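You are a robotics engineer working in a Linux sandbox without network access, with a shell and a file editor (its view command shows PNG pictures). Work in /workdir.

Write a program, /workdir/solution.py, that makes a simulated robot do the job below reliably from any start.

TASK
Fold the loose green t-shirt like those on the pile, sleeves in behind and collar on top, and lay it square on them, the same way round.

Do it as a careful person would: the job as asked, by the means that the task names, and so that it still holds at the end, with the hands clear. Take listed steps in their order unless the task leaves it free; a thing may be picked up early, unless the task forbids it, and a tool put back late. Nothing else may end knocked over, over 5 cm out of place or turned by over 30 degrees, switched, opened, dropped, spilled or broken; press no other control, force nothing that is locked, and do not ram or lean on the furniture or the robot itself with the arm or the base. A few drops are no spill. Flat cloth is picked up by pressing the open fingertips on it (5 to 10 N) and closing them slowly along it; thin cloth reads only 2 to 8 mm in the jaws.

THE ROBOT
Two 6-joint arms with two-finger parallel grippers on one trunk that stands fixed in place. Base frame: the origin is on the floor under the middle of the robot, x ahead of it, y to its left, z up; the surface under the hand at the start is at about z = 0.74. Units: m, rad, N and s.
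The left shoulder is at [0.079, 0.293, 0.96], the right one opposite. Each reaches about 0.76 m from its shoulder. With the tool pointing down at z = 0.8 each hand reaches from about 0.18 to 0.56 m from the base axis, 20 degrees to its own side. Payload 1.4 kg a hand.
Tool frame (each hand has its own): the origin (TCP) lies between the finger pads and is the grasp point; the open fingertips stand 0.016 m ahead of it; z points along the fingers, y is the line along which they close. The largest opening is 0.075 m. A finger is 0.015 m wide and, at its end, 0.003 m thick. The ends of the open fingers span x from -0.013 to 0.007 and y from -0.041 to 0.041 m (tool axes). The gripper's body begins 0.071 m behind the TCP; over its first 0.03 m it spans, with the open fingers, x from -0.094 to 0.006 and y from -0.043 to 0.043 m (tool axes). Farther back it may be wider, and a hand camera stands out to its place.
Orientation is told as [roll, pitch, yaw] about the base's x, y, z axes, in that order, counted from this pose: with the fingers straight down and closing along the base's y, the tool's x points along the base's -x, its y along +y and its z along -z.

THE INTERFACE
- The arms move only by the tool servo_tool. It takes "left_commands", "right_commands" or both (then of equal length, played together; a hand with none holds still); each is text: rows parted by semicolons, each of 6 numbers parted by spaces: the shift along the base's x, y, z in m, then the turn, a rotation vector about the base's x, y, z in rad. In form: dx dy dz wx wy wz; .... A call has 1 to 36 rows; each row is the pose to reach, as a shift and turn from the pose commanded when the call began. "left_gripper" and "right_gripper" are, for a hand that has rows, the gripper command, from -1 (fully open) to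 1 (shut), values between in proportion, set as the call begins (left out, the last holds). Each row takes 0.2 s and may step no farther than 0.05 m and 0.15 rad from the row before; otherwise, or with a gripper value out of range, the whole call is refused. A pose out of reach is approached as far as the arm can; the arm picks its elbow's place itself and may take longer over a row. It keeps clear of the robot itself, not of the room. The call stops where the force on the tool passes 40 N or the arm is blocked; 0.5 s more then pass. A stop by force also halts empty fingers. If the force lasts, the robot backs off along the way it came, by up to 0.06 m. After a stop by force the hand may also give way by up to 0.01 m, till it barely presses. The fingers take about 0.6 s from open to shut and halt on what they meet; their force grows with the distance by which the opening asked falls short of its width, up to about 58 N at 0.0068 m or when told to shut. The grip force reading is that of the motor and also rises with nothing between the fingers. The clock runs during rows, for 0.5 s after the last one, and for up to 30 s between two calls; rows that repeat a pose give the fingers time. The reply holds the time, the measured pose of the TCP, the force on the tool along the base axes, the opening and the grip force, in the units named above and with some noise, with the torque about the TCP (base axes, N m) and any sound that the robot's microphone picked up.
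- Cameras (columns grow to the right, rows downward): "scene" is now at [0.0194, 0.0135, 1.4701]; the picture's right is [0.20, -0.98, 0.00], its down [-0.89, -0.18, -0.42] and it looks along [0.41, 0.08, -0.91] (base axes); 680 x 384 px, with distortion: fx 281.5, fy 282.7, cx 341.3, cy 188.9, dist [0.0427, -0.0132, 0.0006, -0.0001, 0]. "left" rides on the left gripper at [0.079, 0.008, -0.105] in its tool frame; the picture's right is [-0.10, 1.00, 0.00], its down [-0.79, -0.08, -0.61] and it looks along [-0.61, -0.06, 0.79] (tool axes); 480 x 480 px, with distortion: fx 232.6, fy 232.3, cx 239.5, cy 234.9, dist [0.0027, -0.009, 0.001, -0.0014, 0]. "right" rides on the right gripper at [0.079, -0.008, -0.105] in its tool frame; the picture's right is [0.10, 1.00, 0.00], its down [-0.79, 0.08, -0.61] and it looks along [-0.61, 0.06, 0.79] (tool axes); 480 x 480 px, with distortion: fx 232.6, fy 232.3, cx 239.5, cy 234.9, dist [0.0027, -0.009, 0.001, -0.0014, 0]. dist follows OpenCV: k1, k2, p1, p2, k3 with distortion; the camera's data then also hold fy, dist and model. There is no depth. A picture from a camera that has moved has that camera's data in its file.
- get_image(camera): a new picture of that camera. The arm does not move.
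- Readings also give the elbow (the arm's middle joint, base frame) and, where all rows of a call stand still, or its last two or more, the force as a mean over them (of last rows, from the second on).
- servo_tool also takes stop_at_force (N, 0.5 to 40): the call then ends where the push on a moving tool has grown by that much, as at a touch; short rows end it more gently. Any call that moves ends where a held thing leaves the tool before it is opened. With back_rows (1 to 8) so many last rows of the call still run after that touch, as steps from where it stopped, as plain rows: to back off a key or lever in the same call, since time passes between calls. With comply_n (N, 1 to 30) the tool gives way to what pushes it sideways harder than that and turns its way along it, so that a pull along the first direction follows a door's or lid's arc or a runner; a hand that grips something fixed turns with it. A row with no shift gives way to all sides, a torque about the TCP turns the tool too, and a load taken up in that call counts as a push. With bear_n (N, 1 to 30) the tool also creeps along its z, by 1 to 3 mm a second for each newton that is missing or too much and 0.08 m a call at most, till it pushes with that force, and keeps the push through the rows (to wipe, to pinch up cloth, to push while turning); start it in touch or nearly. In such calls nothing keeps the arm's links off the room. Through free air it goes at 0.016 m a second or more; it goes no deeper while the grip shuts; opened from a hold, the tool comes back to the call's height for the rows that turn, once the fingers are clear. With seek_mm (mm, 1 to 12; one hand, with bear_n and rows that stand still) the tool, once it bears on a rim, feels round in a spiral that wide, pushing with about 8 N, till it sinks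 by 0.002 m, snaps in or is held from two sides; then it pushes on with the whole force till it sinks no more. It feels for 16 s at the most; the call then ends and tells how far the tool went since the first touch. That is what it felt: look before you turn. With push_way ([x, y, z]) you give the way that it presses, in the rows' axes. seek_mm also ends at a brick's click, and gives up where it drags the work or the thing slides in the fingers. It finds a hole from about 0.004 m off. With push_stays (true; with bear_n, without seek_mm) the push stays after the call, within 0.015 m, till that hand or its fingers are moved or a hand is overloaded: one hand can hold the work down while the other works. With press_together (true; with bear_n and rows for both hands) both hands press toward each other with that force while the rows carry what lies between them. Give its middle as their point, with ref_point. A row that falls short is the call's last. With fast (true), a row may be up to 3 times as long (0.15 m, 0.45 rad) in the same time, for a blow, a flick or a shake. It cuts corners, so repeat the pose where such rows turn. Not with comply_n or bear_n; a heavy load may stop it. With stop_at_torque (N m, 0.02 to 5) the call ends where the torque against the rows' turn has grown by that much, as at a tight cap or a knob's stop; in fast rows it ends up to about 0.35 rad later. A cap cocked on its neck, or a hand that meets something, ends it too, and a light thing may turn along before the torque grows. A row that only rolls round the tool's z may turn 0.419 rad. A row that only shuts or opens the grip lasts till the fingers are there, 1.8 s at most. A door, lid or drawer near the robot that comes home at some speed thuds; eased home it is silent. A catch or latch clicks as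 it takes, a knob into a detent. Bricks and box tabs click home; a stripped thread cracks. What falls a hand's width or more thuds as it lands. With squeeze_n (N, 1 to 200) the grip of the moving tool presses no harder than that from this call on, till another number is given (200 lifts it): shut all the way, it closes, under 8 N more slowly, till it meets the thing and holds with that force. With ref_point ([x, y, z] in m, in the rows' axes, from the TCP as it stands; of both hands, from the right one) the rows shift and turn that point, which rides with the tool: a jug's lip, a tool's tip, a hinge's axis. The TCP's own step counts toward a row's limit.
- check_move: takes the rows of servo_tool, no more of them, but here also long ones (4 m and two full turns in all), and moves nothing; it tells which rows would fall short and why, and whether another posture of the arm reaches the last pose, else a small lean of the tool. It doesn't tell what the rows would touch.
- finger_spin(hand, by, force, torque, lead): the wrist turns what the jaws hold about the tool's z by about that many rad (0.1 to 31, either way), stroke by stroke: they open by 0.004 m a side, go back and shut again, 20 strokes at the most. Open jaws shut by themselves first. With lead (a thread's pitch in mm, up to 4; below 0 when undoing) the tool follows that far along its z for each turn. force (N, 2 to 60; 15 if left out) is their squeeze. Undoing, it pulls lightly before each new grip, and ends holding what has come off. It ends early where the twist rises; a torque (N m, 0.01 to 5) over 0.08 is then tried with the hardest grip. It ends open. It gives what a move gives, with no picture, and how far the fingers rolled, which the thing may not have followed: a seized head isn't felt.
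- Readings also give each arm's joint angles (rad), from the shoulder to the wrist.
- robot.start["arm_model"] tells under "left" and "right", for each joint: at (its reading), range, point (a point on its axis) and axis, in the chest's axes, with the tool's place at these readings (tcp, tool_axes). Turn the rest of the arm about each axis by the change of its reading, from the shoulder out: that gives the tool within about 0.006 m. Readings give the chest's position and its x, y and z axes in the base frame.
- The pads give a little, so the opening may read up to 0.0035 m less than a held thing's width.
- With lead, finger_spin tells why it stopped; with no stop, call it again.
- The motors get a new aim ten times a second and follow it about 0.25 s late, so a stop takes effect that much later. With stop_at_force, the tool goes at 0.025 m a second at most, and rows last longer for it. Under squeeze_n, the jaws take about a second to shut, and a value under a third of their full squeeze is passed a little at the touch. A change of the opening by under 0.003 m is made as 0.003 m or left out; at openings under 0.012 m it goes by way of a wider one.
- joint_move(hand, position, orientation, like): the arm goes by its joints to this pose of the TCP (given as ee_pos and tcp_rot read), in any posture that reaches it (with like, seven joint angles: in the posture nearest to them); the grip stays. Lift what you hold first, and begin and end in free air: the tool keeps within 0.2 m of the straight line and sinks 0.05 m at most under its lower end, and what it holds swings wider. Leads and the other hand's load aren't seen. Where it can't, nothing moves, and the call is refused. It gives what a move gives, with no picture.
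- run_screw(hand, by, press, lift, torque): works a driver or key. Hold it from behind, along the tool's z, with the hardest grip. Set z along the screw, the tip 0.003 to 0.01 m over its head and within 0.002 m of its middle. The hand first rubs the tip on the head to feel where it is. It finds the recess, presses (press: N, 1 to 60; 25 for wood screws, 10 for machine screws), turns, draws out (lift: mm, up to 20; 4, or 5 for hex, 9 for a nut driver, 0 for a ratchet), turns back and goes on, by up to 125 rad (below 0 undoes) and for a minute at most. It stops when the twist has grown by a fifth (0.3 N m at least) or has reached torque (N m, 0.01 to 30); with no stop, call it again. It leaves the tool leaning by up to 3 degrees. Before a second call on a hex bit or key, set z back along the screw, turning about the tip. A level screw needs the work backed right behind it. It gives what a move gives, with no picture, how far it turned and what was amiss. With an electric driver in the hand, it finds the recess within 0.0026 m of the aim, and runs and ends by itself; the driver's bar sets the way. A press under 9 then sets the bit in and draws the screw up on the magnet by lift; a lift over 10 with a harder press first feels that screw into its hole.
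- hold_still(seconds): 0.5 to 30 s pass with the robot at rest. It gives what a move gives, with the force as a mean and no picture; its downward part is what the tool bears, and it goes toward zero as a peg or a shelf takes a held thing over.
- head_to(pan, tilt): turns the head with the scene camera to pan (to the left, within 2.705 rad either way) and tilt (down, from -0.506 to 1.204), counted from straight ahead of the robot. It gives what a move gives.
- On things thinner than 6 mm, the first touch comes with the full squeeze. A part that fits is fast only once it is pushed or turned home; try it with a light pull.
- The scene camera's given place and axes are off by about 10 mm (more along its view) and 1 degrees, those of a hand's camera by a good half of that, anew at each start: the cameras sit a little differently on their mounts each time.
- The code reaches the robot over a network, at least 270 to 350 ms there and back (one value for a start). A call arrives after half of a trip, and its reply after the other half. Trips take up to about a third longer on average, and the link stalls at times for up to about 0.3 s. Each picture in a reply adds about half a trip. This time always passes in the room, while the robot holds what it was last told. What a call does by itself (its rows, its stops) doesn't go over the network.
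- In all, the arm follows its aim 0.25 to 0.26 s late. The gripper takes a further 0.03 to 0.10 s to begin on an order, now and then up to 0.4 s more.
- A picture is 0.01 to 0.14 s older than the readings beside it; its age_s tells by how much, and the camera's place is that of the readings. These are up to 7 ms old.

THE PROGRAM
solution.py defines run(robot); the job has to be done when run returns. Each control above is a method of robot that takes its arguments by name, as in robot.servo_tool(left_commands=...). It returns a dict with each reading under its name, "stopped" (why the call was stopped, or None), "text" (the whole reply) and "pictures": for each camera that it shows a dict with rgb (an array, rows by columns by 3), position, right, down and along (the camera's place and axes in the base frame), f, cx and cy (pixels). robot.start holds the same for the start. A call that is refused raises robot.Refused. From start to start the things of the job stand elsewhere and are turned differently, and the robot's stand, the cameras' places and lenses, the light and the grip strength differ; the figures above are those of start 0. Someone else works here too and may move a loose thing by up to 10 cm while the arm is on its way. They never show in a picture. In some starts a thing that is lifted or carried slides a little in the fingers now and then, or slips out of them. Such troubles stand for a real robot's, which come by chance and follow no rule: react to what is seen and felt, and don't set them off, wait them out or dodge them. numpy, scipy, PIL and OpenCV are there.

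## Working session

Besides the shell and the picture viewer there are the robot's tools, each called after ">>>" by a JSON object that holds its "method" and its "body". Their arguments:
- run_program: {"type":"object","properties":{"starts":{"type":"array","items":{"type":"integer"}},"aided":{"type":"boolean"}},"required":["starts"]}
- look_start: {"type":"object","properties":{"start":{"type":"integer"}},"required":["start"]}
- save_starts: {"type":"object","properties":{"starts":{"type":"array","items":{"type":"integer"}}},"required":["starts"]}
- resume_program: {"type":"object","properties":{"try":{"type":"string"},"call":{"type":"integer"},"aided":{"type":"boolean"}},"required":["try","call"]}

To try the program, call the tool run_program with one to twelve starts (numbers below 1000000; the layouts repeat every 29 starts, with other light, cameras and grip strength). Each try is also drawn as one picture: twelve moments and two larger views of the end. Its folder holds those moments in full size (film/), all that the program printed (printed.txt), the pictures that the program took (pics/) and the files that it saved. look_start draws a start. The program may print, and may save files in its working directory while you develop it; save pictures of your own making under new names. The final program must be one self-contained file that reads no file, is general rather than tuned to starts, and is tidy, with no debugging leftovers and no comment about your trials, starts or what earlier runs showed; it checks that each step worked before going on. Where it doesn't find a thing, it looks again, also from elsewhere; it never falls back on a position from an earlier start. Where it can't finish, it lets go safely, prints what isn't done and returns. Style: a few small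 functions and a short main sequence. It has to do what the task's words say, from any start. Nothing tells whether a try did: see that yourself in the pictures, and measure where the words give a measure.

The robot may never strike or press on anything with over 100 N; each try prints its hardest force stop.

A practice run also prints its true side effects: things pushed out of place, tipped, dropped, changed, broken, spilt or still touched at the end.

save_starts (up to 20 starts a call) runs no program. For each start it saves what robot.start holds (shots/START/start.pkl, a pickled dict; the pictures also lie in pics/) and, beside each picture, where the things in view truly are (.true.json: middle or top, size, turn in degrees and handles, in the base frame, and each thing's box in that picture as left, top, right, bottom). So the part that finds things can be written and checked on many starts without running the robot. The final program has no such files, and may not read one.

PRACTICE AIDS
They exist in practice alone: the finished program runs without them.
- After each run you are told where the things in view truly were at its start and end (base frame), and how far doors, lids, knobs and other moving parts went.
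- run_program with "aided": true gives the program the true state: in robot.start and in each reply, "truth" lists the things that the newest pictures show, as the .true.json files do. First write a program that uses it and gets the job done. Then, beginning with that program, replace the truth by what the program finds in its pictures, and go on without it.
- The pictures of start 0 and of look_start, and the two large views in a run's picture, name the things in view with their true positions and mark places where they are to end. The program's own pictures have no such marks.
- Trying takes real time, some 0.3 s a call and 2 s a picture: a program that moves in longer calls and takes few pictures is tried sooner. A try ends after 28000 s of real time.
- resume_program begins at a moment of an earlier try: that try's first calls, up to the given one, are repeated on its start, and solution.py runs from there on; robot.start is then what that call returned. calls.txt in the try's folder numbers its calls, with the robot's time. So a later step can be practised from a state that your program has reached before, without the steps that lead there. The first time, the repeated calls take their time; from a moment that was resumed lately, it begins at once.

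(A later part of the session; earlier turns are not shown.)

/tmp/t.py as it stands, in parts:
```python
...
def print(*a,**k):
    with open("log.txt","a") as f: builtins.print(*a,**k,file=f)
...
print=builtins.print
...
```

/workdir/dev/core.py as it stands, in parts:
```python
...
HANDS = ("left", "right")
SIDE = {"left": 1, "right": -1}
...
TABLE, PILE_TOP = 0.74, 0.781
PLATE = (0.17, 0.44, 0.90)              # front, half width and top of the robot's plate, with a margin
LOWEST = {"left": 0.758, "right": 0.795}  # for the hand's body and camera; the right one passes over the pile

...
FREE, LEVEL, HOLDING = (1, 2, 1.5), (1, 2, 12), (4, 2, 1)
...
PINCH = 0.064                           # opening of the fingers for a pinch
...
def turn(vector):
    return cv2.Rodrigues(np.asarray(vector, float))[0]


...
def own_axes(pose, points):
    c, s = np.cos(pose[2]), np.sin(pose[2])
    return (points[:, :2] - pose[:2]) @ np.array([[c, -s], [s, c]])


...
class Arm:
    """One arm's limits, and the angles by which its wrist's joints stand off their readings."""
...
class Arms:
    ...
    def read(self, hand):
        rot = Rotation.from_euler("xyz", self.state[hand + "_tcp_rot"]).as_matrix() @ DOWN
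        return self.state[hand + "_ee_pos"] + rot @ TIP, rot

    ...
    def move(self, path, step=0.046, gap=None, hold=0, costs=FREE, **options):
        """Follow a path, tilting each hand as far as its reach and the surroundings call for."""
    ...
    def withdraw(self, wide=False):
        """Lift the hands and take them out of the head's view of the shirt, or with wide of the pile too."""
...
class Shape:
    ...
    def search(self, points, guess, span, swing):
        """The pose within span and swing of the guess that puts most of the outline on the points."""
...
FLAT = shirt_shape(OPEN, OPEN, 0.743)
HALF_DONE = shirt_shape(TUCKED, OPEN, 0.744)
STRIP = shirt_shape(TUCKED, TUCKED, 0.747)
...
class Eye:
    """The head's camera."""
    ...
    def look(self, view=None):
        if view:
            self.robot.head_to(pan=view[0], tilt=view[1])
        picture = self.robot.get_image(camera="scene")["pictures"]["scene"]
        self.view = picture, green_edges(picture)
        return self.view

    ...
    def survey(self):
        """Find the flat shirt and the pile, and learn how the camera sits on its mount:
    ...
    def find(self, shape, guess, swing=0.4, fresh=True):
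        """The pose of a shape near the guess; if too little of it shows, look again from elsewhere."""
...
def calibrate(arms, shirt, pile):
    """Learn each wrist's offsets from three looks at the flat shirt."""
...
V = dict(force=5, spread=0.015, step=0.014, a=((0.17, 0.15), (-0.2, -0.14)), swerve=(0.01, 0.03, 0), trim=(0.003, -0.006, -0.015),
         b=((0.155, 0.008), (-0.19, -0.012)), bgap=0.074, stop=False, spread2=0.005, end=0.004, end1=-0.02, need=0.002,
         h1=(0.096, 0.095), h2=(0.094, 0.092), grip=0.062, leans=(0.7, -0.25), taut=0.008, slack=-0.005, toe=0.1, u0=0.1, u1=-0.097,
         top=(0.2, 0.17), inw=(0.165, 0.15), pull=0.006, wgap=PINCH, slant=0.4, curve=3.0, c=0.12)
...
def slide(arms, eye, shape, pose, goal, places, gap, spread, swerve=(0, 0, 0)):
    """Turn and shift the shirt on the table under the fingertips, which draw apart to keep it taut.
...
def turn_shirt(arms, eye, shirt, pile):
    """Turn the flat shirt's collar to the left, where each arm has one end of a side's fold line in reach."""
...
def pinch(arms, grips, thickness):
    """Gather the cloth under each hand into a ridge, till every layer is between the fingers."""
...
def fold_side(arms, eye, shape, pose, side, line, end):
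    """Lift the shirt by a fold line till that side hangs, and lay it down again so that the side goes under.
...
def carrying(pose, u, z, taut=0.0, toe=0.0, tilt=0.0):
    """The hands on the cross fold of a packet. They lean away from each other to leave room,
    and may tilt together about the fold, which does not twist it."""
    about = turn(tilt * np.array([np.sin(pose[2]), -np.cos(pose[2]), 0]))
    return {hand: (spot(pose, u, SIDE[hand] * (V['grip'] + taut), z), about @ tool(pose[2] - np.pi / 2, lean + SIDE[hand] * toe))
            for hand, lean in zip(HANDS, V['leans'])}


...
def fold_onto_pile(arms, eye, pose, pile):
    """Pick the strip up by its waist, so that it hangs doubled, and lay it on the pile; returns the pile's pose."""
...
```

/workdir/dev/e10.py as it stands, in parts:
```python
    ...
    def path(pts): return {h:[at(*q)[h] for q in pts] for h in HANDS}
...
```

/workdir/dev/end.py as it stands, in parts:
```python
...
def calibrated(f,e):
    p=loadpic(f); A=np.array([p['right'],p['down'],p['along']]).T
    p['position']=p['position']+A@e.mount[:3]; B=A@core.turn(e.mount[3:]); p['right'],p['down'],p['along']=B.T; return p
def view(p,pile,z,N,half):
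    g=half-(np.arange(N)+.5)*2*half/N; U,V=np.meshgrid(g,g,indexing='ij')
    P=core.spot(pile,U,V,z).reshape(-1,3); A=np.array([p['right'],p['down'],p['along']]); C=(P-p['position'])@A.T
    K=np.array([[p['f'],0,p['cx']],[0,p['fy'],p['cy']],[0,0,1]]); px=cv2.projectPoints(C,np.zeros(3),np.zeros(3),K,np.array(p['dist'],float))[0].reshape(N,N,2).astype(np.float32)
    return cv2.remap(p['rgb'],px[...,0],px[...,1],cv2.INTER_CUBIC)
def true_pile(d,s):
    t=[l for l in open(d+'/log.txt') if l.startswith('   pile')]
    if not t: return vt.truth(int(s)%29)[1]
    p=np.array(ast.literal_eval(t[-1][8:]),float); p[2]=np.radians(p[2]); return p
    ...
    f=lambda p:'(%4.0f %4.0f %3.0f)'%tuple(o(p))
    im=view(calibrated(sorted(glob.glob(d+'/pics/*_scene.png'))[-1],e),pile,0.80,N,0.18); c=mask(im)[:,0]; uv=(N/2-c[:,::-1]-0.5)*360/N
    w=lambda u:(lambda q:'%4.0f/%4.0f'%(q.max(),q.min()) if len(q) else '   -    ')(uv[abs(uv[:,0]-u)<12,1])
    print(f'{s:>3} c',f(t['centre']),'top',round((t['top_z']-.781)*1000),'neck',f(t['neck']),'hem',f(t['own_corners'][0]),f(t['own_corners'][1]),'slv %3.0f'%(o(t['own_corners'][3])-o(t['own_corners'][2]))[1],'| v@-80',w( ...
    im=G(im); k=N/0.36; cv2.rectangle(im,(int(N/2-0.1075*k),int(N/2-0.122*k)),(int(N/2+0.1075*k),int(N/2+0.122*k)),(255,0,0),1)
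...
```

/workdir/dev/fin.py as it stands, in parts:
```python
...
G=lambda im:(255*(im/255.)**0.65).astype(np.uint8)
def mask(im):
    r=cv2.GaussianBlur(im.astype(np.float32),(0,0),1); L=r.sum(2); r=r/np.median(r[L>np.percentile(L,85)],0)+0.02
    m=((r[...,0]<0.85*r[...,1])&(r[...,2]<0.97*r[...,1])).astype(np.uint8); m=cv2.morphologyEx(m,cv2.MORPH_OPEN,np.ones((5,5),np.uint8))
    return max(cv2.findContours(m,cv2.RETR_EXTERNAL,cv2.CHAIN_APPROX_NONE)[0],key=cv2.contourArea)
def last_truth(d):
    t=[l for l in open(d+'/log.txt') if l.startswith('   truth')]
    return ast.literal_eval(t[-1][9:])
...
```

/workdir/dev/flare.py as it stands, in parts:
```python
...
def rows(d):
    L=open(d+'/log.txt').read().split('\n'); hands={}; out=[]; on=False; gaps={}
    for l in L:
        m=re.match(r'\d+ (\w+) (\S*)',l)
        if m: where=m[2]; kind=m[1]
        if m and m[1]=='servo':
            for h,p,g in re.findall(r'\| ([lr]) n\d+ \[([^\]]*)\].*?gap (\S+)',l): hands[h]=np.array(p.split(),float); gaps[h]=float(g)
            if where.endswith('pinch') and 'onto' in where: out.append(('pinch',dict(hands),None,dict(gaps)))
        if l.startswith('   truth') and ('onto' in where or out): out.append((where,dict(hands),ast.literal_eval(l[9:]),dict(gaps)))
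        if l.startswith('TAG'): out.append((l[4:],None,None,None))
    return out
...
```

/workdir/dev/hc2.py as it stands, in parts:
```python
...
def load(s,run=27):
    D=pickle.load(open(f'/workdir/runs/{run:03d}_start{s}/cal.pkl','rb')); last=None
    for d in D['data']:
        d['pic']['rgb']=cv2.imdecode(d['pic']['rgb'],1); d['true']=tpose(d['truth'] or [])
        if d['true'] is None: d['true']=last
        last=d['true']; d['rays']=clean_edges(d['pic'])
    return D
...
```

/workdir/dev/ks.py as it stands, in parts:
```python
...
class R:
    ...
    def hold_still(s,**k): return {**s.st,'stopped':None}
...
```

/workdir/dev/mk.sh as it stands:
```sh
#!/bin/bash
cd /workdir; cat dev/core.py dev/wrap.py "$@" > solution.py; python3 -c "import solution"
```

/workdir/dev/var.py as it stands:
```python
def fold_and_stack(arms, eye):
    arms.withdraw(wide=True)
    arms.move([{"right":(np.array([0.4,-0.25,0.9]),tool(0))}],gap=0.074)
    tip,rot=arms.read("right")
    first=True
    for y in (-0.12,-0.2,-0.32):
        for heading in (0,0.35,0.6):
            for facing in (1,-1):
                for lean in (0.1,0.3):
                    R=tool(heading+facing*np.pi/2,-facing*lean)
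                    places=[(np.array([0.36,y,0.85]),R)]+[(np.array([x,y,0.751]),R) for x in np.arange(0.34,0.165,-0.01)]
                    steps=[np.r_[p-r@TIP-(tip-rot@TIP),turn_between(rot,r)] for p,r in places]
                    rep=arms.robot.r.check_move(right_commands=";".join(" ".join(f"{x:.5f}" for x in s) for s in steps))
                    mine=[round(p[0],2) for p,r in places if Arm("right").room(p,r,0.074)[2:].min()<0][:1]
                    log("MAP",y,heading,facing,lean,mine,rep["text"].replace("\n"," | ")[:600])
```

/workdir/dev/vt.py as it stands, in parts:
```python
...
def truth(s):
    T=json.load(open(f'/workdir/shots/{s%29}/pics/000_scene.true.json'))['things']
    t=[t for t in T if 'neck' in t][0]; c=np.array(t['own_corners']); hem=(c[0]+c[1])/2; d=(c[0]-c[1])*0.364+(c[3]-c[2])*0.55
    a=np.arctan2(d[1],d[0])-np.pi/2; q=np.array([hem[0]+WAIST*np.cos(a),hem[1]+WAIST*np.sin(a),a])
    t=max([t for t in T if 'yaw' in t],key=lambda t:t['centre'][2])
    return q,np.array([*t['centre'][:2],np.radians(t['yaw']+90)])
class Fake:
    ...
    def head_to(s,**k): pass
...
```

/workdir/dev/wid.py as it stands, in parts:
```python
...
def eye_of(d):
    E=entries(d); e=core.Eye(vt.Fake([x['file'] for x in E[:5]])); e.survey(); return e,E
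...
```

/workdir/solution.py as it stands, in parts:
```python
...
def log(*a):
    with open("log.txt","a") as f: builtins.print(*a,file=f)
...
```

>>> {"method": "run_program", "body": {"starts": [29,93,40,42,47,55,37,54,50,43,49,41], "aided": true}}

```text
start 29: the program ran to its end; ended at 188 s after 79 calls; force stops 0; side effects: none; picture: runs/033_start29/film.png
truly, at the start (base frame, m): green t-shirt middle [0.451, 0.04, 0.742], its own corners (two of the hem, then the upper outer ends) [[0.183, 0.209, 0.742], [0.201, -0.155, 0.743], [0.591, -0.227, 0.743], [0.564, 0.321, 0.743]], the middle of its top edge [0.675, 0.052, 0.742], 100% lying open; folded green t-shirt middle [0.274, -0.411, 0.771], turned -86.0 degrees; folded green t-shirt middle [0.268, -0.406, 0.75], turned -88.0 degrees
truly, at the end (base frame, m): green t-shirt middle [0.296, -0.417, 0.796], its own corners (two of the hem, then the upper outer ends) [[0.409, -0.376, 0.782], [0.362, -0.437, 0.803], [0.363, -0.402, 0.806], [0.357, -0.42, 0.801]], the middle of its top edge [0.408, -0.39, 0.783], 29% lying open; folded green t-shirt middle [0.291, -0.418, 0.771], turned -86.0 degrees; folded green t-shirt middle [0.285, -0.417, 0.75], turned -89.0 degrees

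start 93: the program ran to its end; ended at 201 s after 79 calls; force stops 0; side effects: none; picture: runs/033_start93/film.png
truly, at the start (base frame, m): green t-shirt middle [0.486, 0.037, 0.742], its own corners (two of the hem, then the upper outer ends) [[0.193, 0.158, 0.742], [0.272, -0.198, 0.743], [0.669, -0.203, 0.743], [0.55, 0.332, 0.743]], the middle of its top edge [0.704, 0.086, 0.742], 100% lying open; folded green t-shirt middle [0.365, -0.396, 0.771], turned -60.0 degrees; folded green t-shirt middle [0.357, -0.394, 0.75], turned -63.0 degrees
truly, at the end (base frame, m): green t-shirt middle [0.374, -0.405, 0.796], its own corners (two of the hem, then the upper outer ends) [[0.414, -0.292, 0.792], [0.471, -0.412, 0.802], [0.423, -0.351, 0.796], [0.44, -0.378, 0.787]], the middle of its top edge [0.479, -0.332, 0.779], 30% lying open; folded green t-shirt middle [0.377, -0.4, 0.771], turned -61.0 degrees; folded green t-shirt middle [0.369, -0.402, 0.75], turned -63.0 degrees

start 40: the program ran to its end; ended at 189 s after 79 calls; force stops 0; side effects: none; picture: runs/033_start40/film.png
truly, at the start (base frame, m): green t-shirt middle [0.487, 0.067, 0.742], its own corners (two of the hem, then the upper outer ends) [[0.212, 0.225, 0.742], [0.245, -0.138, 0.743], [0.638, -0.195, 0.742], [0.589, 0.351, 0.743]], the middle of its top edge [0.71, 0.087, 0.742], 100% lying open; folded green t-shirt middle [0.328, -0.374, 0.771], turned -56.0 degrees; folded green t-shirt middle [0.32, -0.373, 0.75], turned -58.0 degrees
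truly, at the end (base frame, m): green t-shirt middle [0.329, -0.405, 0.794], its own corners (two of the hem, then the upper outer ends) [[0.367, -0.29, 0.786], [0.448, -0.426, 0.79], [0.392, -0.369, 0.794], [0.398, -0.375, 0.787]], the middle of its top edge [0.431, -0.338, 0.783], 30% lying open; folded green t-shirt middle [0.332, -0.397, 0.771], turned -63.0 degrees; folded green t-shirt middle [0.324, -0.398, 0.75], turned -64.0 degrees

start 42: the program ran to its end; ended at 201 s after 81 calls; force stops 0; side effects: none; picture: runs/033_start42/film.png
truly, at the start (base frame, m): green t-shirt middle [0.475, -0.047, 0.742], its own corners (two of the hem, then the upper outer ends) [[0.182, 0.076, 0.742], [0.26, -0.281, 0.743], [0.657, -0.288, 0.743], [0.54, 0.248, 0.743]], the middle of its top edge [0.694, 0.0, 0.742], 100% lying open; folded green t-shirt middle [0.288, -0.448, 0.771], turned -90.0 degrees; folded green t-shirt middle [0.282, -0.443, 0.75], turned -93.0 degrees
truly, at the end (base frame, m): green t-shirt middle [0.299, -0.465, 0.796], its own corners (two of the hem, then the upper outer ends) [[0.383, -0.404, 0.808], [0.409, -0.549, 0.785], [0.369, -0.471, 0.787], [0.356, -0.445, 0.795]], the middle of its top edge [0.416, -0.459, 0.783], 29% lying open; folded green t-shirt middle [0.301, -0.456, 0.771], turned -93.0 degrees; folded green t-shirt middle [0.294, -0.453, 0.75], turned -95.0 degrees

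start 47: the program ran to its end; ended at 196 s after 79 calls; force stops 0; side effects: none; picture: runs/033_start47/film.png
truly, at the start (base frame, m): green t-shirt middle [0.457, 0.045, 0.742], its own corners (two of the hem, then the upper outer ends) [[0.193, 0.221, 0.742], [0.202, -0.144, 0.743], [0.591, -0.226, 0.743], [0.577, 0.323, 0.743]], the middle of its top edge [0.681, 0.051, 0.742], 100% lying open; folded green t-shirt middle [0.295, -0.428, 0.771], turned -68.0 degrees; folded green t-shirt middle [0.287, -0.425, 0.75], turned -71.0 degrees
truly, at the end (base frame, m): green t-shirt middle [0.316, -0.452, 0.796], its own corners (two of the hem, then the upper outer ends) [[0.376, -0.384, 0.8], [0.413, -0.448, 0.792], [0.38, -0.421, 0.807], [0.365, -0.428, 0.791]], the middle of its top edge [0.427, -0.406, 0.781], 29% lying open; folded green t-shirt middle [0.315, -0.447, 0.771], turned -70.0 degrees; folded green t-shirt middle [0.307, -0.446, 0.75], turned -72.0 degrees

start 55: the program ran to its end; ended at 191 s after 79 calls; force stops 0; side effects: none; picture: runs/033_start55/film.png
truly, at the start (base frame, m): green t-shirt middle [0.46, 0.102, 0.742], its own corners (two of the hem, then the upper outer ends) [[0.167, 0.224, 0.742], [0.246, -0.132, 0.743], [0.643, -0.139, 0.743], [0.524, 0.397, 0.743]], the middle of its top edge [0.679, 0.15, 0.742], 100% lying open; folded green t-shirt middle [0.311, -0.365, 0.771], turned -71.0 degrees; folded green t-shirt middle [0.304, -0.362, 0.75], turned -74.0 degrees
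truly, at the end (base frame, m): green t-shirt middle [0.309, -0.384, 0.795], its own corners (two of the hem, then the upper outer ends) [[0.397, -0.313, 0.794], [0.414, -0.398, 0.802], [0.363, -0.354, 0.797], [0.358, -0.39, 0.786]], the middle of its top edge [0.421, -0.36, 0.784], 28% lying open; folded green t-shirt middle [0.314, -0.37, 0.771], turned -75.0 degrees; folded green t-shirt middle [0.305, -0.368, 0.75], turned -76.0 degrees

start 37: the program ran to its end; ended at 198 s after 80 calls; force stops 0; side effects: none; picture: runs/033_start37/film.png
truly, at the start (base frame, m): green t-shirt middle [0.469, 0.054, 0.742], its own corners (two of the hem, then the upper outer ends) [[0.215, 0.243, 0.742], [0.204, -0.121, 0.743], [0.588, -0.224, 0.743], [0.604, 0.324, 0.743]], the middle of its top edge [0.693, 0.047, 0.742], 100% lying open; folded green t-shirt middle [0.398, -0.412, 0.771], turned -60.0 degrees; folded green t-shirt middle [0.39, -0.41, 0.75], turned -63.0 degrees
truly, at the end (base frame, m): green t-shirt middle [0.418, -0.42, 0.795], its own corners (two of the hem, then the upper outer ends) [[0.479, -0.31, 0.79], [0.552, -0.45, 0.79], [0.462, -0.394, 0.793], [0.456, -0.397, 0.786]], the middle of its top edge [0.527, -0.368, 0.783], 30% lying open; folded green t-shirt middle [0.417, -0.409, 0.771], turned -62.0 degrees; folded green t-shirt middle [0.409, -0.41, 0.75], turned -64.0 degrees

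start 54: the program ran to its end; ended at 192 s after 79 calls; force stops 0; side effects: none; picture: runs/033_start54/film.png
truly, at the start (base frame, m): green t-shirt middle [0.448, 0.077, 0.742], its own corners (two of the hem, then the upper outer ends) [[0.176, 0.24, 0.742], [0.202, -0.124, 0.743], [0.594, -0.188, 0.743], [0.555, 0.359, 0.743]], the middle of its top edge [0.671, 0.093, 0.742], 100% lying open; folded green t-shirt middle [0.317, -0.401, 0.771], turned -95.0 degrees; folded green t-shirt middle [0.312, -0.395, 0.75], turned -98.0 degrees
truly, at the end (base frame, m): green t-shirt middle [0.332, -0.415, 0.796], its own corners (two of the hem, then the upper outer ends) [[0.427, -0.376, 0.805], [0.416, -0.437, 0.799], [0.399, -0.387, 0.809], [0.383, -0.429, 0.793]], the middle of its top edge [0.454, -0.433, 0.779], 28% lying open; folded green t-shirt middle [0.334, -0.407, 0.771], turned -95.0 degrees; folded green t-shirt middle [0.328, -0.405, 0.75], turned -97.0 degrees

start 50: the program ran to its end; ended at 167 s after 69 calls; force stops 0; side effects: none; picture: runs/033_start50/film.png
truly, at the start (base frame, m): green t-shirt middle [0.471, 0.13, 0.742], its own corners (two of the hem, then the upper outer ends) [[0.181, 0.259, 0.742], [0.251, -0.099, 0.743], [0.648, -0.116, 0.743], [0.543, 0.423, 0.743]], the middle of its top edge [0.691, 0.172, 0.742], 100% lying open; folded green t-shirt middle [0.309, -0.29, 0.771], turned -81.0 degrees; folded green t-shirt middle [0.302, -0.285, 0.75], turned -83.0 degrees
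truly, at the end (base frame, m): green t-shirt middle [0.308, -0.295, 0.797], its own corners (two of the hem, then the upper outer ends) [[0.373, -0.23, 0.792], [0.386, -0.327, 0.799], [0.375, -0.277, 0.797], [0.35, -0.307, 0.792]], the middle of its top edge [0.429, -0.275, 0.78], 29% lying open; folded green t-shirt middle [0.309, -0.29, 0.771], turned -81.0 degrees; folded green t-shirt middle [0.302, -0.285, 0.75], turned -83.0 degrees

start 43: the program ran to its end; ended at 207 s after 82 calls; force stops 0; side effects: none; picture: runs/033_start43/film.png
truly, at the start (base frame, m): green t-shirt middle [0.47, -0.07, 0.742], its own corners (two of the hem, then the upper outer ends) [[0.201, 0.099, 0.742], [0.22, -0.265, 0.743], [0.61, -0.337, 0.743], [0.583, 0.211, 0.743]], the middle of its top edge [0.694, -0.058, 0.742], 100% lying open; folded green t-shirt middle [0.36, -0.545, 0.771], turned -101.0 degrees; folded green t-shirt middle [0.355, -0.538, 0.75], turned -104.0 degrees
truly, at the end (base frame, m): green t-shirt middle [0.339, -0.545, 0.795], its own corners (two of the hem, then the upper outer ends) [[0.457, -0.48, 0.784], [0.411, -0.594, 0.804], [0.4, -0.567, 0.795], [0.403, -0.559, 0.792]], the middle of its top edge [0.456, -0.562, 0.783], 30% lying open; folded green t-shirt middle [0.347, -0.545, 0.771], turned -101.0 degrees; folded green t-shirt middle [0.341, -0.541, 0.75], turned -103.0 degrees

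start 49: the program ran to its end; ended at 194 s after 79 calls; force stops 0; side effects: none; picture: runs/033_start49/film.png
truly, at the start (base frame, m): green t-shirt middle [0.472, 0.137, 0.742], its own corners (two of the hem, then the upper outer ends) [[0.187, 0.277, 0.742], [0.244, -0.083, 0.743], [0.64, -0.114, 0.743], [0.554, 0.428, 0.743]], the middle of its top edge [0.693, 0.172, 0.742], 100% lying open; folded green t-shirt middle [0.472, -0.346, 0.771], turned -94.0 degrees; folded green t-shirt middle [0.467, -0.339, 0.75], turned -97.0 degrees
truly, at the end (base frame, m): green t-shirt middle [0.451, -0.356, 0.794], its own corners (two of the hem, then the upper outer ends) [[0.564, -0.307, 0.789], [0.54, -0.446, 0.792], [0.513, -0.38, 0.791], [0.507, -0.357, 0.786]], the middle of its top edge [0.57, -0.365, 0.783], 29% lying open; folded green t-shirt middle [0.461, -0.347, 0.771], turned -94.0 degrees; folded green t-shirt middle [0.456, -0.343, 0.75], turned -96.0 degrees

start 41: the program ran to its end; ended at 167 s after 69 calls; force stops 0; side effects: none; picture: runs/033_start41/film.png
truly, at the start (base frame, m): green t-shirt middle [0.519, 0.158, 0.742], its own corners (two of the hem, then the upper outer ends) [[0.236, 0.302, 0.742], [0.288, -0.059, 0.743], [0.684, -0.096, 0.743], [0.605, 0.448, 0.743]], the middle of its top edge [0.741, 0.19, 0.742], 100% lying open; folded green t-shirt middle [0.464, -0.288, 0.771], turned -107.0 degrees; folded green t-shirt middle [0.46, -0.281, 0.75], turned -109.0 degrees
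truly, at the end (base frame, m): green t-shirt middle [0.456, -0.287, 0.795], its own corners (two of the hem, then the upper outer ends) [[0.573, -0.237, 0.789], [0.537, -0.371, 0.788], [0.525, -0.295, 0.795], [0.524, -0.3, 0.79]], the middle of its top edge [0.573, -0.317, 0.783], 30% lying open; folded green t-shirt middle [0.464, -0.288, 0.771], turned -107.0 degrees; folded green t-shirt middle [0.46, -0.281, 0.75], turned -109.0 degrees
```

```bash
cd /workdir; cp dev/core.py dev/core_033.py; S="29 93 40 42 47 55 37 54 50 43 49 41"; cat runs/033*/printed.txt; python3 dev/end.py 33 $S;  python3 dev/wid.py 33 $S | awk '$2<60' | uniq -w4; grep -h ">>" runs/033*/log.txt
```

```text
 29 c (   5    1  15) top 38 neck ( 119   20   2) hem ( 121   34   1) (  70  -24  22) slv -18 | v@-80  116/-103 @0  119/-106 @75  133/-106 far 124
 93 c (  -5   -3  15) top 42 neck ( 122   10  -2) hem (  85   77  11) (  76  -56  21) slv -32 | v@-80  122/-105 @0  124/-107 @75  133/-118 far 125
 40 c (  -6   -6  13) top 41 neck ( 115    8   2) hem (  80   79   5) (  90  -79   9) slv  -8 | v@-80  120/-106 @0  124/-114 @75  134/-121 far 121
 42 c (  -2   -9  15) top 43 neck ( 115    3   2) hem (  79   56  27) ( 113  -87   4) slv  25 | v@-80  116/-105 @0  121/-127 @75  114/-137 far 119
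 47 c (  -1   -5  15) top 39 neck ( 119    0   0) hem (  79   38  19) (  92  -34  11) slv  -1 | v@-80  125/-107 @0  129/-109 @75  131/-102 far 121
 55 c (  -8  -12  14) top 36 neck ( 106  -18   3) hem (  95   34  13) (  89  -53  21) slv -33 | v@-80  120/-109 @0  123/-115 @75  124/-120 far 114
 37 c (  -4  -10  14) top 38 neck ( 116  -15   2) hem ( 101   58   9) ( 100 -100   9) slv   0 | v@-80  125/-111 @0  129/-123 @75  133/-137 far 123
 54 c (  -1   -8  15) top 38 neck ( 122  -15  -2) hem (  90   39  24) (  84  -23  18) slv -43 | v@-80  113/-111 @0  116/-111 @75  113/-106 far 115
 50 c (  -2   -5  16) top 39 neck ( 121   -4  -1) hem (  73   49  11) (  70  -49  18) slv -26 | v@-80  113/-109 @0  115/-120 @75  114/-115 far 119
 43 c (  -8   -2  14) top 42 neck ( 110    4   2) hem (  96   85   3) (  72  -36  23) slv   8 | v@-80  119/-113 @0  122/-115 @75  119/-115 far 110
 49 c (  -9  -10  13) top 41 neck ( 110  -10   2) hem ( 100   47   8) (  86  -93  11) slv  23 | v@-80  112/-113 @0  115/-128 @75  116/-114 far 106
 41 c (  -8   -1  14) top 38 neck ( 113    4   2) hem (  89   81   8) (  94  -58   7) slv  -5 | v@-80  105/-100 @0  118/-111 @75  116/-118 far 110
 29  29  1.0 |  88  -94 =182 |  94  -91 =186 |  95  -95 =191 |  97  -98 =196 | 102 -104 =205  neck    4 hem   21  -33 slv  -44   37 top 24
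 93  28 0.99 |  96  -97 =194 |  95  -95 =190 |  96  -92 =187 |  94  -95 =189 |  94  -97 =191  neck    9 hem   34  -26 slv  -48   47 top 23
 40  29  1.0 |  94  -96 =190 |  94  -93 =187 |  93  -93 =186 |  95  -96 =191 |  97  -99 =195  neck    8 hem   40  -35 slv  -42   40 top 24
 42  29 0.98 |  95  -97 =192 |  96  -96 =193 |  95  -94 =189 |  94  -94 =188 |  96  -99 =195  neck   11 hem   42  -32 slv  -36   47 top 24
 47  30 0.98 |  90  -94 =183 |  96  -96 =191 |  97  -94 =191 |  95  -96 =191 |  97  -97 =194  neck    9 hem   24  -25 slv  -45   40 top 23
 55  28  1.0 |  97  -99 =196 |  95  -93 =188 |  96  -95 =191 |  98 -100 =198 | 100 -101 =201  neck   -0 hem   32  -40 slv  -40   36 top 27
 37  28  1.0 |  98 -102 =201 |  97  -97 =194 |  97  -95 =192 |  97  -97 =193 |  98 -103 =201  neck    1 hem   33  -43 slv  -48   41 top 23
 54  28  1.0 |  97  -98 =194 |  98  -97 =195 |  97  -97 =194 |  96  -97 =193 |  96  -96 =193  neck   -4 hem   34  -23 slv  -49   50 top 25
 50  28  1.0 |  96 -160 =256 |  99  -98 =197 | 101  -97 =199 | 101 -102 =203 | 102 -107 =209  neck    3 hem   40  -30 slv  -35   38 top 20
 43  29 0.98 |  97 -100 =197 |  98  -98 =196 |  97  -97 =194 | 100  -98 =198 | 101 -103 =204  neck   15 hem   40  -30 slv  -52   34 top 23
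 49  27 0.99 |  98 -100 =199 |  94  -93 =186 |  90  -92 =182 |  93  -93 =186 |  97  -97 =195  neck    9 hem   49  -38 slv  -54   43 top 23
 41  28  1.0 |  95 -101 =197 |  97  -96 =193 |  93  -91 =184 |  93  -93 =186 |  95  -98 =193  neck    0 hem   40  -34 slv  -63   35 top 22
```

View /workdir/dev/m.png

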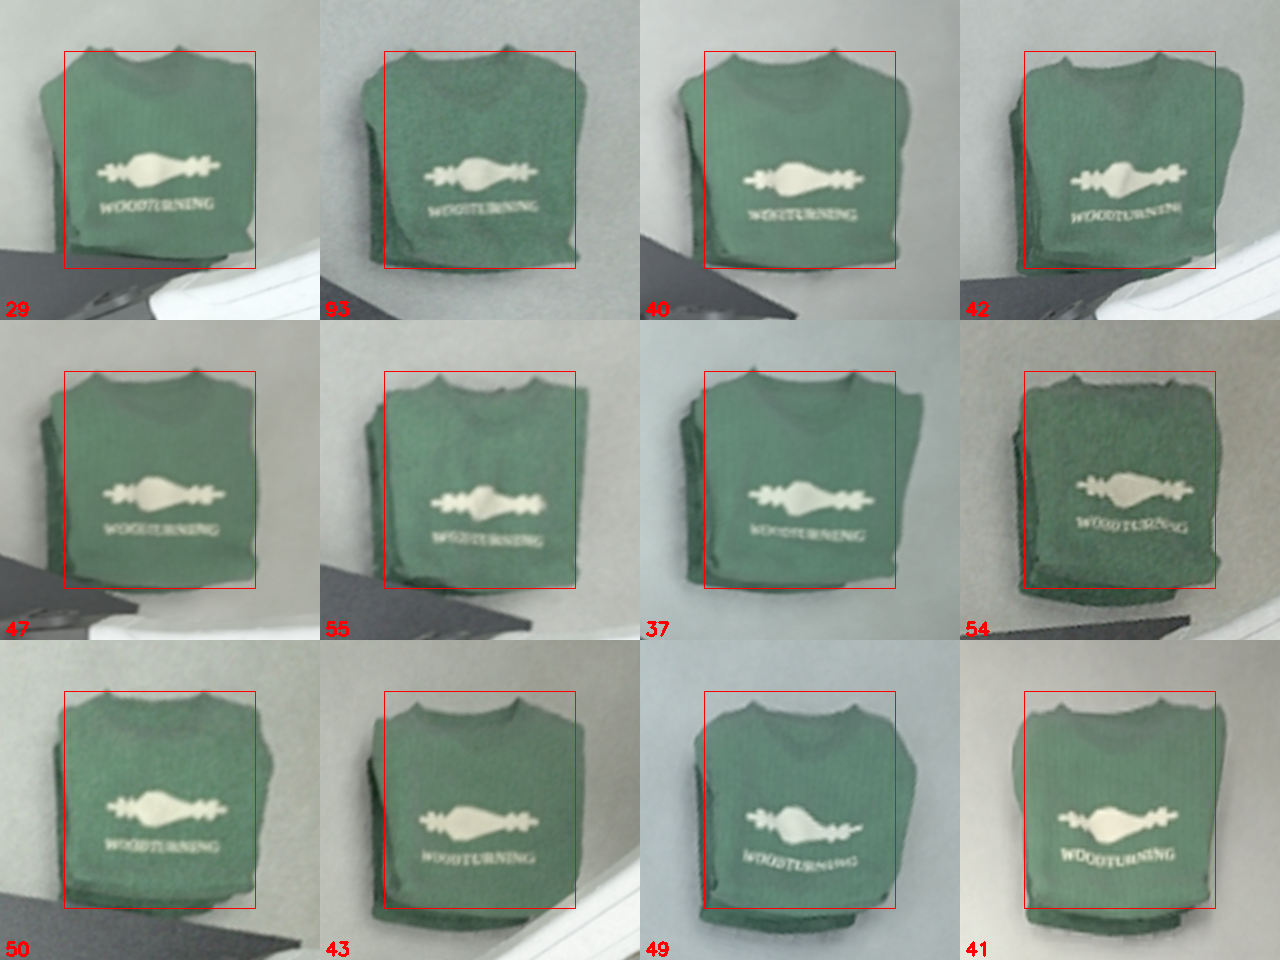

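```bash
cd /workdir; cat > dev/res.py <<'E'
"""res.py RUN START 'python statements': build solution.py for resuming before the waist pinch"""
import sys,re,os,pickle,subprocess; sys.path.insert(0,'/workdir/dev')
import numpy as np
run,s,code=int(sys.argv[1]),sys.argv[2],sys.argv[3]; d=f'/workdir/runs/{run:03d}_start{s}'
if not os.path.exists(d+'/state.pkl'):
    import wid
    L=open(d+'/log.txt').read().split('\n'); k=[i for i,l in enumerate(L) if re.match(r'\d+ head_ fold_onto_pile',l)][0]
    off={h:np.radians(np.median([np.array(l.split('[')[1].rstrip(']').split(),float) for l in L if l.startswith('   note '+h) and 'None' not in l],0)).tolist() for h in('left','right')}
    fits={}
    for l in L[:k]:
        f=re.match(r"   fit \['(\w+)'\] \[\s*(\S+)\s+(\S+)\s*\] (\S+) seen (\S+)",l)
        if f: fits[f[1]]=[float(f[2]),float(f[3]),float(np.radians(float(f[4])))]
    pickle.dump(dict(call=int(L[k].split()[0])-1,off=off,mount=wid.eye_of(d)[0].mount.tolist(),strip=fits['STRIP'],pile=fits['PILE']),open(d+'/state.pkl','wb'))
st=pickle.load(open(d+'/state.pkl','rb'))
open('/workdir/dev/var.py','w').write(f'''
ST={st!r}
{code}
def fold_and_stack(arms, eye):
    log("RES",{d!r},{code!r})
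    arms.state.update(arms.robot.hold_still(seconds=0.5)); arms.robot.st.update(arms.state)
    arms.model={{h:Arm(h,ST['off'][h]) for h in HANDS}}; eye.mount=np.array(ST['mount'])
    fold_onto_pile(arms,eye,np.array(ST['strip']),np.array(ST['pile']))
    arms.withdraw(wide=True); eye.look()
''')
subprocess.run(['/workdir/dev/mk.sh','dev/var.py']); print('call',st['call'])
E
cat > dev/rend.py <<'E'
"""rend.py first_run [last_run]: measures of resumed runs"""
import sys,glob,ast,re,pickle; sys.path.insert(0,'/workdir/dev')
from end import *
a=int(sys.argv[1]); b=int(sys.argv[2]) if sys.argv[2:] else 999; tiles=[]; N=256
for d in sorted(glob.glob('/workdir/runs/*')):
    r=int(d.split('/')[-1][:3])
    if not a<=r<=b: continue
    L=open(d+'/log.txt').read(); m=re.search(r'RES (\S+) (.*)',L); s=m[1].split('start')[1]; st=pickle.load(open(m[1]+'/state.pkl','rb'))
    e=core.Eye(None); e.mount=np.array(st['mount']); pile=true_pile(d,s); t=last_truth(d)
    o=lambda p:np.r_[core.own_axes(pile,np.array([p]))[0],p[2]-0.781]*1000
    f=lambda p:'(%4.0f %4.0f)'%tuple(o(p)[:2])
    im=view(calibrated(sorted(glob.glob(d+'/pics/*_scene.png'))[-1],e),pile,0.80,N,0.18)
    try: c=mask(im)[:,0]
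    except Exception: c=np.zeros((1,2))
    uv=(N/2-c[:,::-1]-0.5)*360/N
    w=lambda u:(lambda q:'%4.0f/%4.0f'%(q.max(),q.min()) if len(q) else '   -    ')(uv[abs(uv[:,0]-u)<12,1])
    gaps=[re.findall(r'gap (\S+)',l) for l in L.split('\n') if 'pinch/stay' in l]
    print(f'{r} {s:>3} c',f(t['centre']),'top',round((t['top_z']-.781)*1000),'neck',f(t['neck']),'hem',f(t['own_corners'][0]),f(t['own_corners'][1]),'slv %3.0f %3.0f'%(o(t['own_corners'][3])[1],o(t['own_corners'][2])[1]),'|',w(-80),w(0),w(75),[[round(float(x)*1000,1) for x in g] for g in gaps],m[2][-75:],open(d+'/printed.txt').read().strip(),'MEET' if '>>' in L else '')
    im=G(im); k=N/0.36; cv2.rectangle(im,(int(N/2-0.1075*k),int(N/2-0.122*k)),(int(N/2+0.1075*k),int(N/2+0.122*k)),(255,0,0),1)
    cv2.putText(im,f'{r}/{s}',(5,N-5),0,0.6,(255,0,0),2); tiles.append(im)
while len(tiles)%5: tiles.append(tiles[0]*0)
cv2.imwrite('/workdir/dev/m.png',np.vstack([np.hstack(tiles[i:i+5]) for i in range(0,len(tiles),5)])[:,:,::-1])
E
sed -i 's/^LOWEST = {"left": 0.758, "right": 0.795}/LOWEST = {"left": 0.758, "right": 0.795}/' dev/core.py
python3 dev/res.py 33 37 "" ; python3 dev/res.py 33 42 ""; python3 dev/res.py 33 93 "LOWEST['right']=0.77; V.update(grip=0.045,leans=(0.75,-0.45))"; sed -n 55,64p runs/033_start93/calls.txt | cut -c1-120; grep -n "head_ fold_onto" runs/033_start93/log.txt
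```

```text
call 59
call 60
call 58
55 128.7 s servo_tool
56 131.0 s servo_tool
57 133.5 s servo_tool
58 133.9 s get_image
59 135.7 s head_to
60 136.0 s get_image
61 141.1 s servo_tool
62 141.4 s get_image
63 143.3 s servo_tool
64 145.3 s servo_tool
114:59 head_ fold_onto_pile t=135.7 
```

>>> {"method": "resume_program", "body": {"try": "runs/033_start93", "call": 58, "aided": true}}

```text
start 93: the program ran to its end; ended at 178 s after 15 calls; force stops 0; side effects: none; picture: runs/034_start93/film.png
truly, at the start (base frame, m): green t-shirt middle [0.486, 0.037, 0.742], its own corners (two of the hem, then the upper outer ends) [[0.193, 0.158, 0.742], [0.272, -0.198, 0.743], [0.669, -0.203, 0.743], [0.55, 0.332, 0.743]], the middle of its top edge [0.704, 0.086, 0.742], 100% lying open; folded green t-shirt middle [0.365, -0.396, 0.771], turned -60.0 degrees; folded green t-shirt middle [0.357, -0.394, 0.75], turned -63.0 degrees
truly, at the end (base frame, m): green t-shirt middle [0.356, -0.363, 0.795], its own corners (two of the hem, then the upper outer ends) [[0.447, -0.268, 0.787], [0.45, -0.381, 0.8], [0.433, -0.323, 0.802], [0.406, -0.365, 0.788]], the middle of its top edge [0.455, -0.291, 0.788], 29% lying open; folded green t-shirt middle [0.357, -0.355, 0.771], turned -68.0 degrees; folded green t-shirt middle [0.349, -0.356, 0.75], turned -69.0 degrees
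```

```bash
cd /workdir; python3 dev/res.py 33 93 "LOWEST['right']=0.77; V.update(grip=0.052,leans=(0.75,-0.45),slack=-0.015)"
```

```text
call 58
```

>>> {"method": "resume_program", "body": {"try": "runs/033_start93", "call": 58, "aided": true}}

```text
start 93: the program ran to its end; ended at 173 s after 15 calls; force stops 0; side effects: none; picture: runs/035_start93/film.png
truly, at the start (base frame, m): green t-shirt middle [0.486, 0.037, 0.742], its own corners (two of the hem, then the upper outer ends) [[0.193, 0.158, 0.742], [0.272, -0.198, 0.743], [0.669, -0.203, 0.743], [0.55, 0.332, 0.743]], the middle of its top edge [0.704, 0.086, 0.742], 100% lying open; folded green t-shirt middle [0.365, -0.396, 0.771], turned -60.0 degrees; folded green t-shirt middle [0.357, -0.394, 0.75], turned -63.0 degrees
truly, at the end (base frame, m): green t-shirt middle [0.353, -0.359, 0.798], its own corners (two of the hem, then the upper outer ends) [[0.442, -0.262, 0.786], [0.442, -0.351, 0.799], [0.404, -0.313, 0.812], [0.404, -0.348, 0.787]], the middle of its top edge [0.46, -0.298, 0.783], 28% lying open; folded green t-shirt middle [0.357, -0.355, 0.771], turned -68.0 degrees; folded green t-shirt middle [0.349, -0.356, 0.75], turned -69.0 degrees
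```

```bash
cd /workdir; ls runs | tail -2; python3 dev/rend.py 34
```

```text
034_start93
035_start93
34  93 c (  -4   -7) top 44 neck ( 115   23) hem ( 116   47) (  76  -59) slv -28   1 |  116/-102  120/-108  129/-117 [[6.4, 7.5]] LOWEST['right']=0.77; V.update(grip=0.045,leans=(0.75,-0.45))  
35  93 c (  -5   -2) top 42 neck ( 117   14) hem ( 114   54) (  80  -28) slv -11  21 |  116/-102  120/-102  129/-117 [[6.4, 6.6]] LOWEST['right']=0.77; V.update(grip=0.052,leans=(0.75,-0.45),slack=-0.015)  
```

View /workdir/dev/m.png

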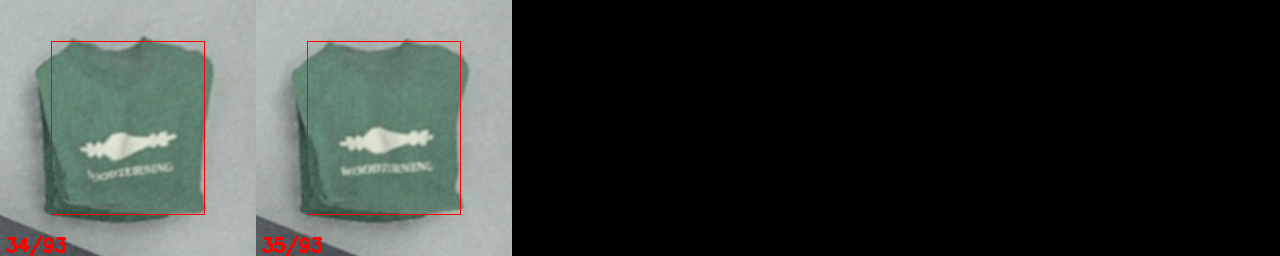

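```bash
cd /workdir; cat > dev/var.py <<'E'
LOWEST['right']=0.795
VAR=[dict(),dict(grip=0.076),dict(h1=(0.083,0.095),h2=(0.082,0.092)),dict(h1=(0.087,0.087),h2=(0.085,0.085))]
def fold_and_stack(arms, eye):
    arms.withdraw(wide=True)
    shirt, pile = eye.survey()
    k=int(round(arms.robot.start['pictures']['scene']['f']*10))
    k=KEY[min(KEY,key=lambda q:abs(q[0]-shirt[0])+abs(q[1]-shirt[1])+abs(q[2]-pile[1]))]
    V.update(VAR[k]); log("VAR",VAR[k])
    calibrate(arms, shirt, pile)
    shirt = turn_shirt(arms, eye, shirt, pile)
    fold_side(arms, eye, FLAT, shirt, 1, V['h1'], V['end1'])
    shirt = eye.find(HALF_DONE, shirt)
    fold_side(arms, eye, HALF_DONE, shirt, -1, V['h2'], V['end'])
    shirt = eye.find(STRIP, shirt)
    goal = np.array([0.45, 0.07, 0.45])
    slide(arms, eye, STRIP, shirt, goal, V["b"], V['bgap'], V['spread2'])
    arms.withdraw(wide=True)
    pose = eye.find(STRIP, goal)
    eye.robot.head_to(pan=0.1, tilt=0.9)
    arms.move([carrying(pose,0,z) for z in (0.83,0.775)],gap=PINCH,costs=LEVEL)
    pinch(arms, carrying(pose,0,TABLE+0.005), 0.0045)
    def hang(slack,toe,twist=0,tilt=0.3):
        return {h:(p,turn([0,0,SIDE[h]*twist])@r) for h,(p,r) in carrying(pose,0,1.02,slack,toe,tilt).items()}
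    def rec(*a):
        log("HANG",a,list(pose)); eye.look()
    arms.move([carrying(pose,0,0.78,-0.012)],costs=HOLDING)
    arms.move([hang(-0.005,0.1)],costs=HOLDING)
    rec('t0'); rec('t1'); arms.robot.hold_still(seconds=4); rec('t5')
    for a in [(-0.005,0.3),(-0.005,0.5),(-0.025,0.5),(-0.005,0.1),(-0.005,0.1,0.35),(-0.005,0.1,-0.35),(-0.005,0.1,0,0.9),(-0.005,0.1,0,-0.3),(0.008,-0.1),(-0.005,0.1)]:
        arms.move([hang(*a)],costs=HOLDING,hold=2); rec(*a)
E
python3 - <<'E' >> dev/var.py
import sys; sys.path.insert(0,'dev')
import vt
K={}
for i,n in enumerate([6,8,11,13,0,20,12,21,14,25,26,18]):
    s,p=vt.truth(n); K[round(float(s[0]),3),round(float(s[1]),3),round(float(p[1]),3)]=i%4
print('KEY=',K)
E
dev/mk.sh dev/var.py; tail -1 dev/var.py
```

```text
KEY= {(0.474, 0.034, -0.396): 0, (0.456, 0.054, -0.412): 1, (0.475, 0.066, -0.374): 2, (0.462, -0.05, -0.448): 3, (0.439, 0.039, -0.411): 0, (0.459, 0.136, -0.345): 1, (0.506, 0.157, -0.288): 2, (0.458, 0.127, -0.29): 3, (0.457, -0.071, -0.545): 0, (0.435, 0.076, -0.401): 1, (0.448, 0.1, -0.365): 2, (0.444, 0.045, -0.428): 3}
```

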